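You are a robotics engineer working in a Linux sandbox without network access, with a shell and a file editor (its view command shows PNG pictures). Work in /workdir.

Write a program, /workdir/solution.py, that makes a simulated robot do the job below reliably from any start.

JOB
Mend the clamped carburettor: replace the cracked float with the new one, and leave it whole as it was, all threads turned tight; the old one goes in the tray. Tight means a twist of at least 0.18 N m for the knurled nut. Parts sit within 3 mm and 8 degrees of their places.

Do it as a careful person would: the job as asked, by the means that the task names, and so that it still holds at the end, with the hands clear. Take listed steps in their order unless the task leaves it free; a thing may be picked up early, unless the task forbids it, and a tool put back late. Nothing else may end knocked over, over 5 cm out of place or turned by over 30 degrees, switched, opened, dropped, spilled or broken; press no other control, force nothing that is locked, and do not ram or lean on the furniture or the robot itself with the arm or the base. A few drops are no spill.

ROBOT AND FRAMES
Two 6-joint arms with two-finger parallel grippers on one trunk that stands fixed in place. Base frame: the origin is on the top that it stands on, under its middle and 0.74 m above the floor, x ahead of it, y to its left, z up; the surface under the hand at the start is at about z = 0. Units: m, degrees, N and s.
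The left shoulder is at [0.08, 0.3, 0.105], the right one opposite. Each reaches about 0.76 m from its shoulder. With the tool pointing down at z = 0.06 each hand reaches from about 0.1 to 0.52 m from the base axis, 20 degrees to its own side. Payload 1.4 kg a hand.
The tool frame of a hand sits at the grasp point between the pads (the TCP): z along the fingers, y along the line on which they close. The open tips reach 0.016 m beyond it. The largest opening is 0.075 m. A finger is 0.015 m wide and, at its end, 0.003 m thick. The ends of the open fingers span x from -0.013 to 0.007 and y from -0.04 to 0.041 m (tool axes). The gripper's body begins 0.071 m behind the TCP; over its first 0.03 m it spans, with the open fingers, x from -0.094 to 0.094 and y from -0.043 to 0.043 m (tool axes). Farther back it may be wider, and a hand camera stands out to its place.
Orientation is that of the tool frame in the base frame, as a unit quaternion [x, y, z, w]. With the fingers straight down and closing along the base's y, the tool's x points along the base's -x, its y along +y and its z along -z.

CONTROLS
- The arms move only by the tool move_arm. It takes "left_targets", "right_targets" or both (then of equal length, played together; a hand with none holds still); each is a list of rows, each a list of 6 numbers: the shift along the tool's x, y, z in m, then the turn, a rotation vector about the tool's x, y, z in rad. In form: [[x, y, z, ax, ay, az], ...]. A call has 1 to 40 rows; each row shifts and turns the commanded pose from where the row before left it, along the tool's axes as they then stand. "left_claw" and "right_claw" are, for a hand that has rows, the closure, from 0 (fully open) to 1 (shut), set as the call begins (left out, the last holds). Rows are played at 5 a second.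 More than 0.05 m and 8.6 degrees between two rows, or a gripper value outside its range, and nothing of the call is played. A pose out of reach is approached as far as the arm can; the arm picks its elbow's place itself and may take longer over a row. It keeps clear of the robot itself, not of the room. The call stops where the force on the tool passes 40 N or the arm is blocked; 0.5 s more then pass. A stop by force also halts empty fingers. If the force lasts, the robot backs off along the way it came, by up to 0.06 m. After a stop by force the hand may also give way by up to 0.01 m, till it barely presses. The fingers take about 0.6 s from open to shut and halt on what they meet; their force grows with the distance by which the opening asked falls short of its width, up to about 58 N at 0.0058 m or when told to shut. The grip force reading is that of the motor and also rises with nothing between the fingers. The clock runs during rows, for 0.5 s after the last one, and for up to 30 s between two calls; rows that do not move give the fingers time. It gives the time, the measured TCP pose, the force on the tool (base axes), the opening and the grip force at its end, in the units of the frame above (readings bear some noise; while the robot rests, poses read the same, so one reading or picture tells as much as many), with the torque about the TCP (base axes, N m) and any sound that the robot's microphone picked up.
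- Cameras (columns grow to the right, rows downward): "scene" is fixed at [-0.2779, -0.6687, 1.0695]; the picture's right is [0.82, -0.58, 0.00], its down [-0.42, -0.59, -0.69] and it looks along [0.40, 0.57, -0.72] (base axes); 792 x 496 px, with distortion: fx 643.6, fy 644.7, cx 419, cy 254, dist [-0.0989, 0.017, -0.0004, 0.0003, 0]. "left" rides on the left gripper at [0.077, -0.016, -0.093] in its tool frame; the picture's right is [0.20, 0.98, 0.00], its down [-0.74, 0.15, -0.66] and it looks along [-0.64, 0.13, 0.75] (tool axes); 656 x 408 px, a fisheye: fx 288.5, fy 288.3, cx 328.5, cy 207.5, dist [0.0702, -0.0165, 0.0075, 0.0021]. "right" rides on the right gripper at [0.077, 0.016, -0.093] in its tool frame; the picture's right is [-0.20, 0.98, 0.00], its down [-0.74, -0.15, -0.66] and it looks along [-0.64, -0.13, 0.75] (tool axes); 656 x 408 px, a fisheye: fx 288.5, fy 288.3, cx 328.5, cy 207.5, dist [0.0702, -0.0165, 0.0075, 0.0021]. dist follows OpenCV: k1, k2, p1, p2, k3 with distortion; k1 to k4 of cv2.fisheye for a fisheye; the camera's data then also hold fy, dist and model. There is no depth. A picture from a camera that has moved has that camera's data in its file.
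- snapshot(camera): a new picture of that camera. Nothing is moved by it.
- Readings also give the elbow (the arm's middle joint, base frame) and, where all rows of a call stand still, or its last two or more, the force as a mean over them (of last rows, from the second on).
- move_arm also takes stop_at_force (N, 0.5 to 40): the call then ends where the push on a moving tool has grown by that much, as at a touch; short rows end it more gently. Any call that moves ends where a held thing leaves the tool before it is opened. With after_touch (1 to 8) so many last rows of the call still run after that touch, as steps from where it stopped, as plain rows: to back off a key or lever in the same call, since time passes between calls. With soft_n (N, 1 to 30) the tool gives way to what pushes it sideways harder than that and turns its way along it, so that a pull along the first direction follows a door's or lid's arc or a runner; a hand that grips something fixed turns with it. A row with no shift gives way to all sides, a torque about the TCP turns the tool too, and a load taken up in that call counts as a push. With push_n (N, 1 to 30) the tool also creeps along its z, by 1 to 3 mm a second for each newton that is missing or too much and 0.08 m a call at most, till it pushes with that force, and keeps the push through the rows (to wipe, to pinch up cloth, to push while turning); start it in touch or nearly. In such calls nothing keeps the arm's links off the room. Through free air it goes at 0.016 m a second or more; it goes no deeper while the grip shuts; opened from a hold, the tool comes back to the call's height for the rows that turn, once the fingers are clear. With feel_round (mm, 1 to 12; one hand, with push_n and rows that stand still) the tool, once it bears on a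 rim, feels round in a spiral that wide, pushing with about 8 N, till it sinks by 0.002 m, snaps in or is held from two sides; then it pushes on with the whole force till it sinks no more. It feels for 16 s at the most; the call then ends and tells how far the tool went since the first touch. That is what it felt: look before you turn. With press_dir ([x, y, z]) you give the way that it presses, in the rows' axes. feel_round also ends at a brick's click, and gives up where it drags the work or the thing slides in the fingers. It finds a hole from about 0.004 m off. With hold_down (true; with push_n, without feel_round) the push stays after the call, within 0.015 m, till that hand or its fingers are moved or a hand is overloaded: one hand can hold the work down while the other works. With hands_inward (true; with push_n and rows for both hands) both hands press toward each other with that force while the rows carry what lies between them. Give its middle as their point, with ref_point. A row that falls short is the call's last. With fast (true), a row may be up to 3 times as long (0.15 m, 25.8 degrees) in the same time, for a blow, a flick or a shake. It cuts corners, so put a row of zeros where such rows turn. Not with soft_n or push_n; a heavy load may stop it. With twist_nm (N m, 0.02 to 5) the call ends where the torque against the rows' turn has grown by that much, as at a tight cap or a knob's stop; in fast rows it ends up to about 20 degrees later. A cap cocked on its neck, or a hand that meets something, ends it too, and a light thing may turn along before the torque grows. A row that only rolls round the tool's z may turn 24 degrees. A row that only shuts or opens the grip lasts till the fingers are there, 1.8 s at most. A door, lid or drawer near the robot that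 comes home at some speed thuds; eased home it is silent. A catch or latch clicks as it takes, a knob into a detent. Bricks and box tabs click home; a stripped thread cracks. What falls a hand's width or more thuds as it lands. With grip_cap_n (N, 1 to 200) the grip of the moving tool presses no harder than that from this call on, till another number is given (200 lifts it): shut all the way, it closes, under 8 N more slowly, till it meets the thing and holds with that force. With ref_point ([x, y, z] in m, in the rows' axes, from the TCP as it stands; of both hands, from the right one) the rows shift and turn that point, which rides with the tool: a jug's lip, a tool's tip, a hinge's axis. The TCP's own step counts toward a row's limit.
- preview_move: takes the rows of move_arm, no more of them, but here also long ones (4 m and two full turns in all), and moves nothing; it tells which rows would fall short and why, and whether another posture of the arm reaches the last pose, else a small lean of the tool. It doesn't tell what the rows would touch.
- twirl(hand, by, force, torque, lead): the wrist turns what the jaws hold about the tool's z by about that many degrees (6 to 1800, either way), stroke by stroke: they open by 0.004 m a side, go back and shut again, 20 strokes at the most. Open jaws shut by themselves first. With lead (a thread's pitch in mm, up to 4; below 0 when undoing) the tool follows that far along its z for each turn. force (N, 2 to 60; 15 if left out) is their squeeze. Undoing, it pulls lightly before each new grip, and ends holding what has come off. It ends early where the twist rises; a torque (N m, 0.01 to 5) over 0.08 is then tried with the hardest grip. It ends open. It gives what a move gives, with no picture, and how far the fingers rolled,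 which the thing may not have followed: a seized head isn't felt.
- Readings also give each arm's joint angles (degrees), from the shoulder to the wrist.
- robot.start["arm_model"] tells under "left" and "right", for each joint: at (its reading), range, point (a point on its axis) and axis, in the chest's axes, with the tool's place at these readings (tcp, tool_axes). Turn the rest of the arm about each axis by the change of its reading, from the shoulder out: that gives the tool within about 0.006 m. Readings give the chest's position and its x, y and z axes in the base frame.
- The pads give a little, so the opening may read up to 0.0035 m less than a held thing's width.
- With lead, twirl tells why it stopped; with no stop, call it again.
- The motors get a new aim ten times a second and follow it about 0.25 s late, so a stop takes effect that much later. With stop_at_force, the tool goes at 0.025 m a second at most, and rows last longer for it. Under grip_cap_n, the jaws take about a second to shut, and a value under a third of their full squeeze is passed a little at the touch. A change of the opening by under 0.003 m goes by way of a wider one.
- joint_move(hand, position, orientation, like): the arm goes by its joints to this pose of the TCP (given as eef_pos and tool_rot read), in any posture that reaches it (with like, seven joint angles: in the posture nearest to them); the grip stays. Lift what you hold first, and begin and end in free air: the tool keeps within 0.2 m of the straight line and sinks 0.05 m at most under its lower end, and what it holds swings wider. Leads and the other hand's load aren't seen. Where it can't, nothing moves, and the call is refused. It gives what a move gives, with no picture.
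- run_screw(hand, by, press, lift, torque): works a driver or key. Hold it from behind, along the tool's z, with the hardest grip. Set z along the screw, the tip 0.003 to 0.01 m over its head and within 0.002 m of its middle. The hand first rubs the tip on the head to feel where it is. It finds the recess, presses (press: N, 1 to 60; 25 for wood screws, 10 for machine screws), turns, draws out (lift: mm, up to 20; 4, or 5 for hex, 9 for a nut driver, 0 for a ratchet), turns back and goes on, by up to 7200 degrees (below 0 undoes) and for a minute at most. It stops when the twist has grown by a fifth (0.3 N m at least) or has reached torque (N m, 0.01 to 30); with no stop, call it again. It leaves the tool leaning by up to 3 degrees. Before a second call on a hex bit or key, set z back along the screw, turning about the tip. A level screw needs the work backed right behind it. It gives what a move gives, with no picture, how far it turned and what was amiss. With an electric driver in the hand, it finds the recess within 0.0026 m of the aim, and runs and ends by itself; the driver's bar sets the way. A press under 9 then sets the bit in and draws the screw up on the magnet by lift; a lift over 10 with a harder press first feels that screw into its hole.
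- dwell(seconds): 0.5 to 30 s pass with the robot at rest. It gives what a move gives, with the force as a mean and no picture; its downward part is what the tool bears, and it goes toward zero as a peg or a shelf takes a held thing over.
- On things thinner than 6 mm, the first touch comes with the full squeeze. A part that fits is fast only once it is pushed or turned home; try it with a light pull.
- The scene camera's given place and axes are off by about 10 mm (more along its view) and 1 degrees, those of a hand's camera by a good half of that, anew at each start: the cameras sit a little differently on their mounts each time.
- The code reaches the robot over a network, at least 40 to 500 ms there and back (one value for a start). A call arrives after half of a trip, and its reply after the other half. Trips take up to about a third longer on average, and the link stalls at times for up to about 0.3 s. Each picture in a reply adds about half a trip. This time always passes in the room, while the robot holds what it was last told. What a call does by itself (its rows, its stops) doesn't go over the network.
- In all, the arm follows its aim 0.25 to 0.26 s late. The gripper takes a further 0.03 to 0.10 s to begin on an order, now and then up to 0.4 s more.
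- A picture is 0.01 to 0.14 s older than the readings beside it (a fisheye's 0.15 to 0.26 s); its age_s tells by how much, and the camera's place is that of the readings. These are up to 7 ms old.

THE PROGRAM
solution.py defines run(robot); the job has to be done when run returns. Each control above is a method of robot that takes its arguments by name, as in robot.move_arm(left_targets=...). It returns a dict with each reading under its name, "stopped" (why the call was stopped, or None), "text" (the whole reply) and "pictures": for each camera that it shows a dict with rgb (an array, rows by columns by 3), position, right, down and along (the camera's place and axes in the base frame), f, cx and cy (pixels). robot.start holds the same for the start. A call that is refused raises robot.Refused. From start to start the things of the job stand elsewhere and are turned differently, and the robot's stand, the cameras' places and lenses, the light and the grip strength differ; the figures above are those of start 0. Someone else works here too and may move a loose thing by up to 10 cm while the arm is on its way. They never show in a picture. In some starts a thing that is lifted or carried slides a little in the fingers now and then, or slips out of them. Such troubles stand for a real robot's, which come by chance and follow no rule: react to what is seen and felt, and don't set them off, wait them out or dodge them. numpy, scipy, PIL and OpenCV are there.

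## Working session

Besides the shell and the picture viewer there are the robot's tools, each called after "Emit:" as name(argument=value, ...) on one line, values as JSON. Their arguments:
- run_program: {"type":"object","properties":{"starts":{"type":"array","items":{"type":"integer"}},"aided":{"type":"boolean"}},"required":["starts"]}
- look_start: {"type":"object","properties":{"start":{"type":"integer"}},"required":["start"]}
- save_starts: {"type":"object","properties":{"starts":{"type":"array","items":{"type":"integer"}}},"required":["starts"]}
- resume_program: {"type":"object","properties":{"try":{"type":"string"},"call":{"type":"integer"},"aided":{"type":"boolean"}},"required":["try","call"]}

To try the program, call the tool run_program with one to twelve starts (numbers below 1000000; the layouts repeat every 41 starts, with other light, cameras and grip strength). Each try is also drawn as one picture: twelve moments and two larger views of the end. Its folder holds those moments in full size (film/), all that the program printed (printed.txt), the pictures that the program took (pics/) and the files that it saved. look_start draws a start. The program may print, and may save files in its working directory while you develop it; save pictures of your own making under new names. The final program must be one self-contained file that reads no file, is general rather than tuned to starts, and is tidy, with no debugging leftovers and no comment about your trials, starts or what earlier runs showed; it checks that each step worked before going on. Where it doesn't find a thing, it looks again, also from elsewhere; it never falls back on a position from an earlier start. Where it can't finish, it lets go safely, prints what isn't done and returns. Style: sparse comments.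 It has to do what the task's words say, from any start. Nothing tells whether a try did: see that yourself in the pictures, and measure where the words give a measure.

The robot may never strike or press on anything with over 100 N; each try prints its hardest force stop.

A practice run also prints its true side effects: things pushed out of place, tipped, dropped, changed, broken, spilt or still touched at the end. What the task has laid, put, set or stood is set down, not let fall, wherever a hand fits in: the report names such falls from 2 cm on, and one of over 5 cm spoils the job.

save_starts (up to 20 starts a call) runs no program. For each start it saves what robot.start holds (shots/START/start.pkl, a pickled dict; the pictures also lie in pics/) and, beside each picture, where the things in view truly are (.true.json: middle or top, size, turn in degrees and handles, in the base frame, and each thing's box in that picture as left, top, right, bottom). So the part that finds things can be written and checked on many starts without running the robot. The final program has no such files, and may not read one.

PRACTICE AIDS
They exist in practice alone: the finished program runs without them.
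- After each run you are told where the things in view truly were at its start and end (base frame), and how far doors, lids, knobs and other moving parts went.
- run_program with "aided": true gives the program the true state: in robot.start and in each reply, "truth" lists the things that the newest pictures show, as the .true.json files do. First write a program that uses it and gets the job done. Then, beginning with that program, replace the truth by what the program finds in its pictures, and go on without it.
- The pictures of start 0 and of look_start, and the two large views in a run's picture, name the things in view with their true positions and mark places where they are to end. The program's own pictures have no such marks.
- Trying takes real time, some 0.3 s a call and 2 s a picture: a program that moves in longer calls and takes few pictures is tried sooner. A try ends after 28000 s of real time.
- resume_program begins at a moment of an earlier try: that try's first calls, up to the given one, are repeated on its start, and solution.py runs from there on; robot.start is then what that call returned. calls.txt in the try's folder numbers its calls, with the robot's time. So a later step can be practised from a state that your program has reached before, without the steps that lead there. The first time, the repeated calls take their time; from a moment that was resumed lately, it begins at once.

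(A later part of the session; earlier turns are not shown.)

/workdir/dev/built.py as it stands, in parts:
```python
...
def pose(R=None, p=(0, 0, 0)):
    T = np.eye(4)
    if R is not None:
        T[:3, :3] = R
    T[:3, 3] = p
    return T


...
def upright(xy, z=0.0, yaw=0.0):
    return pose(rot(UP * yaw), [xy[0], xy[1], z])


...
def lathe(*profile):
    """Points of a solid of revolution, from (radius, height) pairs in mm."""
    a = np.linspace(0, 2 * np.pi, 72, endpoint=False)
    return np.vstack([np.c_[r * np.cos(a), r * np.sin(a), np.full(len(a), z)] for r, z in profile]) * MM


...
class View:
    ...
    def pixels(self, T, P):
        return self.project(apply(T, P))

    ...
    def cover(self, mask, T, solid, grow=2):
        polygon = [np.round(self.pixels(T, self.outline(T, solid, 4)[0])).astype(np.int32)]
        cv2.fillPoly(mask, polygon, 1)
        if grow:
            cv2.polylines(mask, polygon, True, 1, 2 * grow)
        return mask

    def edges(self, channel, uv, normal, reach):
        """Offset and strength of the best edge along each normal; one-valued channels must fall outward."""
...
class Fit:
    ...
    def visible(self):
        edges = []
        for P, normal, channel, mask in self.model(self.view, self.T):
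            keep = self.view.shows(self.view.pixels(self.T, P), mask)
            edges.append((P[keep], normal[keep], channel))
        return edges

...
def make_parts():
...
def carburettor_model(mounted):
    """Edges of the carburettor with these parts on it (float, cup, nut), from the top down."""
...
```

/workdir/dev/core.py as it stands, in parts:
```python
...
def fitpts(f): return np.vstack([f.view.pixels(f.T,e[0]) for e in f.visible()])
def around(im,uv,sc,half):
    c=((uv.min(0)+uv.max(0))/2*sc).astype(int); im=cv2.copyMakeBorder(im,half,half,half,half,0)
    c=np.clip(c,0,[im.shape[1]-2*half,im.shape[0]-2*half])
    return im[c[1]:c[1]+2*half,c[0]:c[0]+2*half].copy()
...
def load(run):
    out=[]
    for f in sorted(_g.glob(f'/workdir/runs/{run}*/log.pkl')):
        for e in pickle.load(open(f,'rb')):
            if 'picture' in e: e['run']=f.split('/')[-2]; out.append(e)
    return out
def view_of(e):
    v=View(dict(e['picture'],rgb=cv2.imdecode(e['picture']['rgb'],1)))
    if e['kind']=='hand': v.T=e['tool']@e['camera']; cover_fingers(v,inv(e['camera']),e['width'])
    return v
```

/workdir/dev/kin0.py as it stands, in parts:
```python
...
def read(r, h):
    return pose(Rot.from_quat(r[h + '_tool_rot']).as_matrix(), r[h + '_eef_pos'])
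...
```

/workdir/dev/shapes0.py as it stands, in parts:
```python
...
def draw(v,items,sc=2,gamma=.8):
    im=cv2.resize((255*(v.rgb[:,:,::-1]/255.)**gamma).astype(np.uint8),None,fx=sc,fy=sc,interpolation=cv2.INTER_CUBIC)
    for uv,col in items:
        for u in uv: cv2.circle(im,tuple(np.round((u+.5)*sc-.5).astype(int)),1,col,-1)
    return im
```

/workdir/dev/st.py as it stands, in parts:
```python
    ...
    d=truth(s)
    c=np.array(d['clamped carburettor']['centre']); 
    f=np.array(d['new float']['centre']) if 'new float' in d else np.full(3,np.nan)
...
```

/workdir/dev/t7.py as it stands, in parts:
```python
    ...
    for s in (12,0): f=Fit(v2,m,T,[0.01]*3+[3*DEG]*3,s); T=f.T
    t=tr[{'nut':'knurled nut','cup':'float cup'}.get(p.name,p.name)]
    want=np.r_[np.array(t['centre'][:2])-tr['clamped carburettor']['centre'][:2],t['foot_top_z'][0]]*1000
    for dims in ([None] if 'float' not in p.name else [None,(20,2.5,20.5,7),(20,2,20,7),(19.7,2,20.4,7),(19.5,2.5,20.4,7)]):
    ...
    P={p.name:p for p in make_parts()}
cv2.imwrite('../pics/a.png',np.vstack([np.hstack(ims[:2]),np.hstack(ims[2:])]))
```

View /workdir/pics/a.png

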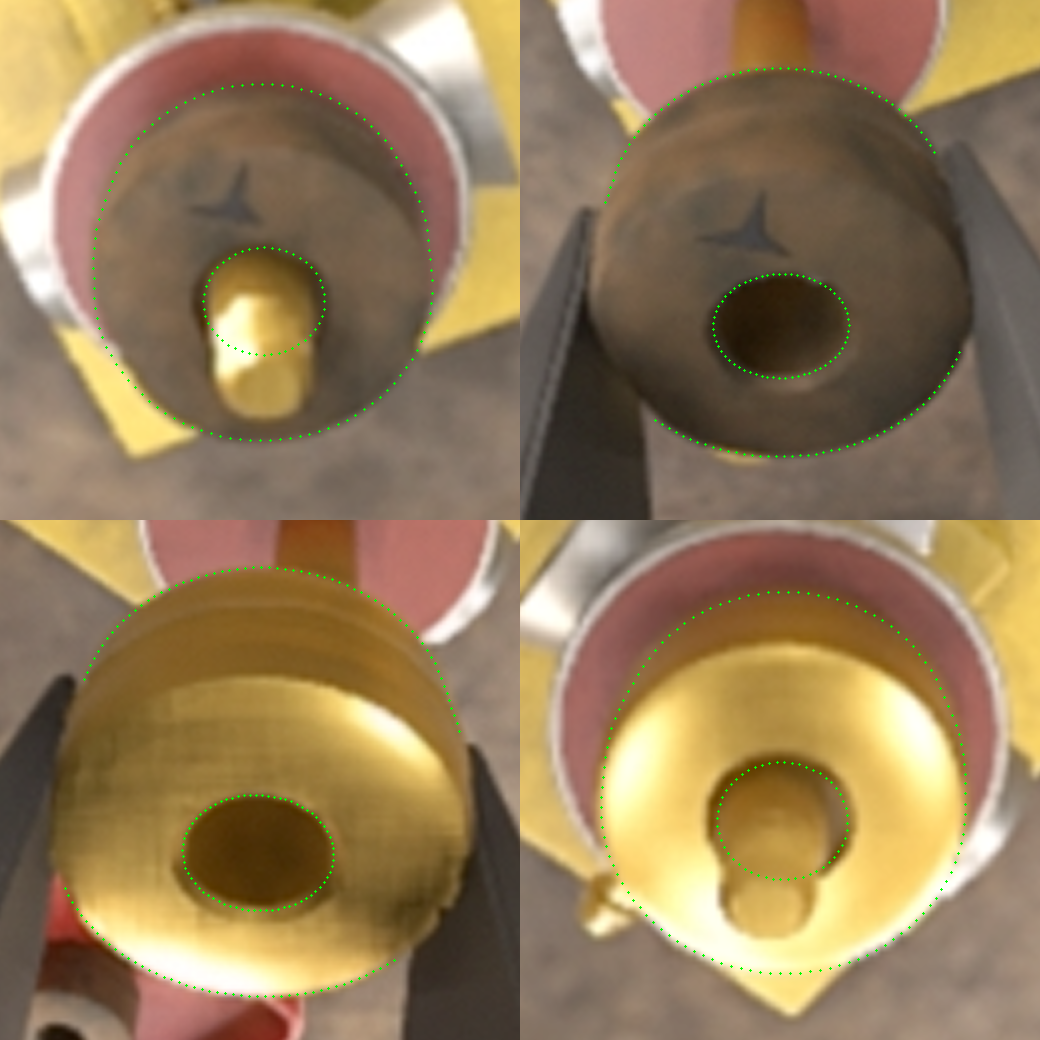

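```bash
cd /workdir/dev; cat > t8.py <<'E'
from st import *
from scipy.optimize import minimize
parts=make_parts(); P={p.name:p for p in parts}; p=P['cup']
data=[]
for e in load('012'):
    if e['kind']!='hand' or e['n'] not in (65,69,71,131,133,141,127): continue
    v=view_of(e); tr={t['name']:t for t in e['truth']}; T=want=None
    if e['n'] not in (71,127):
        v2=view_of(e)
        if e['load']: v2.cover(v2.hidden,inv(e['camera'])@e['grip'],p.solid,3)
        m=carburettor_model([P[n] for n in e['mounted']]); T=inv(v.T)@e['carb']
        for s in (12,0): f=Fit(v2,m,T,[0.01]*3+[3*DEG]*3,s); T=f.T
        t=tr['float cup']; want=np.r_[np.array(t['centre'][:2])-tr['clamped carburettor']['centre'][:2],t['foot_top_z'][0]]*1000
    if e['load']: G=inv(e['camera'])@e['grip']; sp=[4*MM,.5*MM,4*MM,.3*DEG,DEG,1e-4]
    elif T is None: G=inv(v.T)@upright((.23914,.2606),-.0054); sp=[.02,.02,.004,.7*DEG,.7*DEG,1e-4]
    else: G=T@pose(None,UP*p.seat); sp=[1*MM]*2+[.01*MM,.1*DEG,.1*DEG,1e-4]
    data.append((e,v,T,want,Fit(v,p.model,G,sp,9 if e['load'] else 0).T,sp))
def ev(x,show=False):
    rb,r1,r2,c,bore,hz=x
    p.solid=lathe((rb,0),(rb,1),(r1,2),(r2,34-c),(r2-.3*c,34-.3*c),(r2-c,34)); p.hole=lathe((bore,hz))
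    cost=0; ims=[]
    for e,v,T,want,G,sp in data:
        g=Fit(v,p.model,G,sp,reaches=(4,3,2))
        q=[]
        for Pp,n,_ in g.visible():
            o,s=v.edges('colour',v.pixels(g.T,Pp),n,2); q.append(np.mean(np.exp(-(o/.5)**2)*(s>4)))
        cost-=q[0]+(0.3*q[1] if e['n'] not in (65,141) else 0)
        got=None
        if T is not None:
            got=((e['carb']@inv(T)@g.T)[:3,3]-e['carb'][:3,3])*1000; cost+=0.02*((got-want)**2).sum()
        if show:
            print(e['n'],np.array(g.shares),np.array(q),got,want,(e['camera']@g.T)[:3,3]*1000)
            uv=fitpts(g); sc=3 if e['load'] else 4; ims.append(around(draw(v,[(uv,(0,255,0))],sc),uv,sc,250))
    if show: cv2.imwrite('../pics/a.png',np.vstack([np.hstack(ims[:3]),np.hstack(ims[3:6])]))
    return cost
x0=np.array([26,25.8,25,4.5,5.2,34]); print(ev(x0,True))
r=minimize(ev,x0,method='Nelder-Mead',options=dict(maxfev=220,initial_simplex=np.vstack([x0,x0+np.diag([.4,-.5,.4,-1.5,.4,-.5])])))
print(r.x,ev(r.x,True))
E
time python t8.py
```

```text
65 [0.88 0.77] [0.63 0.6 ] [-0.07  0.14 66.  ] [ 0.  0. 66.] [-3.97  3.98 84.93]
69 [0.75 0.92] [0.57 0.73] [  0.03  -1.85 112.87] [  0.  -1. 115.] [-2.18 -0.14 27.28]
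71 [0.79 0.98] [0.51 0.71] None None [-3.88  0.49 28.54]
127 [0.99 1.  ] [0.59 0.75] None None [-4.81  0.09 80.06]
131 [0.79 1.  ] [0.63 0.8 ] [ -2.07  -1.16 121.88] [ -2.   0. 123.] [-0.1   0.07 23.06]
133 [0.78 0.94] [0.58 0.76] [-2.09 -1.19 92.15] [-2.  0. 94.] [-0.09  0.02 23.02]
141 [0.95 0.68] [0.62 0.4 ] [-0.13  0.12 66.  ] [ 0.  0. 66.] [ 2.35  0.04 78.21]
-5.006948678812943
65 [0.88 0.77] [0.75 0.67] [-0.07  0.11 66.  ] [ 0.  0. 66.] [-4.    3.97 84.94]
69 [0.78 0.96] [0.59 0.8 ] [  0.21  -2.09 112.73] [  0.  -1. 115.] [-2.46 -0.06 27.42]
71 [0.81 1.  ] [0.52 0.77] None None [-4.22  0.53 28.73]
127 [0.99 0.97] [0.7  0.74] None None [-5.2   0.16 80.59]
131 [0.81 1.  ] [0.66 0.88] [ -1.91  -1.44 121.73] [ -2.   0. 123.] [-0.42  0.12 23.21]
133 [0.77 0.98] [0.58 0.85] [-1.94 -1.48 92.  ] [-2.  0. 94.] [-0.41  0.06 23.18]
141 [0.94 0.66] [0.68 0.52] [-0.08  0.1  66.  ] [ 0.  0. 66.] [ 2.32  0.07 78.21]
[26.15 25.62 25.36  5.2   5.21 34.26] -5.357215089725904
real	0m13.038s
user	0m13.061s
sys	0m0.156s
```

View /workdir/pics/a.png

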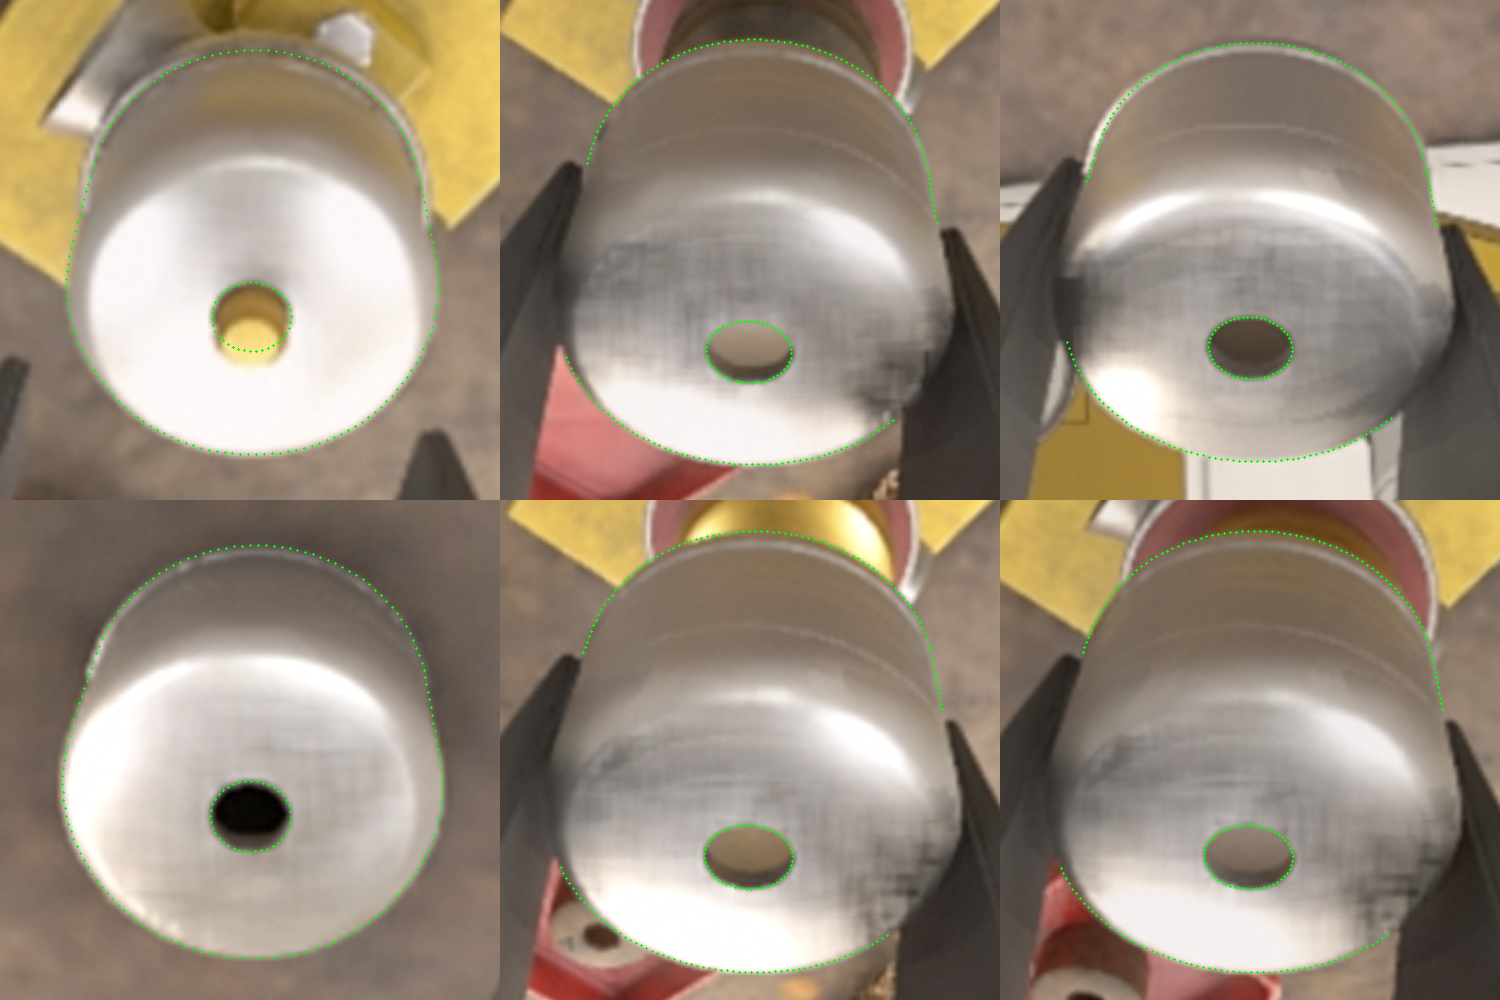

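```bash
cd /workdir/dev; cat > t9.py <<'E'
exec(open('t8.py').read().split('def ev')[0])
for dims in [(26,25.8,25,4.5,5.2,34),(26,25,25,4,5.2,34),(26,25,25,5,5.2,34),(25.7,25,25,5,5.2,34),(26,25.3,24.8,5,5.1,34)]:
  rb,r1,r2,c,bore,hz=dims
  p.solid=lathe((rb,0),(rb,1),(r1,2),(r2,34-c),(r2-.3*c,34-.3*c),(r2-c,34)); p.hole=lathe((bore,hz)); print(dims)
  for e,v,T,want,G,sp in data:
    if T is None: continue
    g=Fit(v,p.model,G,sp)
    R=e['carb']@inv(T)@g.T
    h=Fit(v,p.model,pose(T[:3,:3],G[:3,3]),[4*MM]*3+[1e-4]*3)
    R2=e['carb']@inv(T)@h.T
    print('  ',e['n'],np.array(g.shares),'err',(R[:3,3]-e['carb'][:3,3])*1000-want,'axis',R[:2,2]/DEG,'| upright',np.array(h.shares),(R2[:3,3]-e['carb'][:3,3])*1000-want)
E
python t9.py
```

```text
(26, 25.8, 25, 4.5, 5.2, 34)
   65 [0.88 0.74] err [-0.07  0.14 -0.  ] axis [ 0.   -0.01] | upright [0.88 0.77] [-0.25  0.42  0.6 ]
   69 [0.75 0.92] err [ 0.04 -0.78 -2.08] axis [0.37 0.11] | upright [0.77 0.9 ] [ 0.16 -0.67 -2.03]
   131 [0.81 1.  ] err [-0.06 -1.12 -1.1 ] axis [ 0.32 -0.05] | upright [0.84 1.  ] [ 0.03 -1.07 -1.04]
   133 [0.77 0.96] err [-0.09 -1.15 -1.82] axis [ 0.47 -0.33] | upright [0.74 0.98] [ 0.04 -1.2  -1.79]
   141 [0.95 0.73] err [-0.13  0.14  0.  ] axis [-0.03 -0.09] | upright [0.97 0.71] [-0.31  0.48  0.79]
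(26, 25, 25, 4, 5.2, 34)
   65 [0.89 0.69] err [-0.17  0.29 -0.  ] axis [-0.   -0.01] | upright [0.88 0.69] [-0.19  0.31  0.06]
   69 [0.73 0.9 ] err [ 0.09 -0.85 -2.44] axis [ 0.53 -0.26] | upright [0.74 0.78] [ 0.21 -0.84 -2.38]
   131 [0.82 1.  ] err [-0.02 -1.21 -1.46] axis [ 0.49 -0.37] | upright [0.79 0.94] [ 0.08 -1.24 -1.39]
   133 [0.77 0.96] err [-0.05 -1.19 -2.15] axis [ 0.61 -0.69] | upright [0.77 0.47] [ 0.08 -1.35 -2.18]
   141 [0.98 0.49] err [-0.2   0.29  0.  ] axis [-0.05 -0.08] | upright [0.96 0.51] [-0.26  0.36  0.24]
(26, 25, 25, 5, 5.2, 34)
   65 [0.88 0.74] err [ 0.03 -0.03  0.  ] axis [-0. -0.] | upright [0.89 0.77] [-0.33  0.56  1.14]
   69 [0.77 0.96] err [ 0.02 -0.68 -1.73] axis [0.19 0.44] | upright [0.82 0.9 ] [ 0.12 -0.54 -1.76]
   131 [0.86 1.  ] err [-0.09 -1.04 -0.74] axis [0.12 0.28] | upright [0.84 1.  ] [-0.02 -0.96 -0.78]
   133 [0.77 0.96] err [-0.12 -1.11 -1.5 ] axis [0.32 0.03] | upright [0.73 0.98] [-0.01 -1.03 -1.44]
   141 [0.73 0.71] err [-0.03 -0.09  0.  ] axis [-0.02 -0.07] | upright [0.96 0.69] [-0.38  0.59  1.32]
(25.7, 25, 25, 5, 5.2, 34)
   65 [0.71 0.74] err [ 0.03 -0.06  0.  ] axis [-0.01  0.01] | upright [0.88 0.74] [-0.57  0.93  1.74]
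   69 [0.77 0.98] err [-0.26 -0.27 -1.35] axis [0.35 0.27] | upright [0.78 0.94] [-0.13 -0.1  -1.3 ]
   131 [0.81 1.  ] err [-0.37 -0.63 -0.39] axis [0.29 0.11] | upright [0.85 1.  ] [-0.26 -0.54 -0.35]
   133 [0.77 0.98] err [-0.38 -0.62 -1.09] axis [ 0.44 -0.2 ] | upright [0.75 1.  ] [-0.26 -0.6  -1.02]
   141 [0.83 0.68] err [-0.03 -0.38 -0.  ] axis [-0.01  0.  ] | upright [0.95 0.64] [-0.6   0.98  1.9 ]
(26, 25.3, 24.8, 5, 5.1, 34)
   65 [0.75 0.79] err [ 0.16 -0.13  0.  ] axis [-0.01  0.01] | upright [0.88 0.74] [-0.43  0.73  1.68]
   69 [0.77 0.88] err [-0.02 -0.69 -1.52] axis [0.03 0.73] | upright [0.77 0.84] [ 0.05 -0.51 -1.58]
   131 [0.82 1.  ] err [-0.11 -1.02 -0.53] axis [-0.    0.61] | upright [0.82 0.89] [-0.09 -0.9  -0.58]
   133 [0.77 0.94] err [-0.16 -1.08 -1.26] axis [0.14 0.32] | upright [0.74 0.91] [-0.1  -0.95 -1.24]
   141 [0.62 0.7 ] err [ 0.13 -0.23  0.  ] axis [-0.03 -0.03] | upright [0.96 0.71] [-0.48  0.78  1.92]
```

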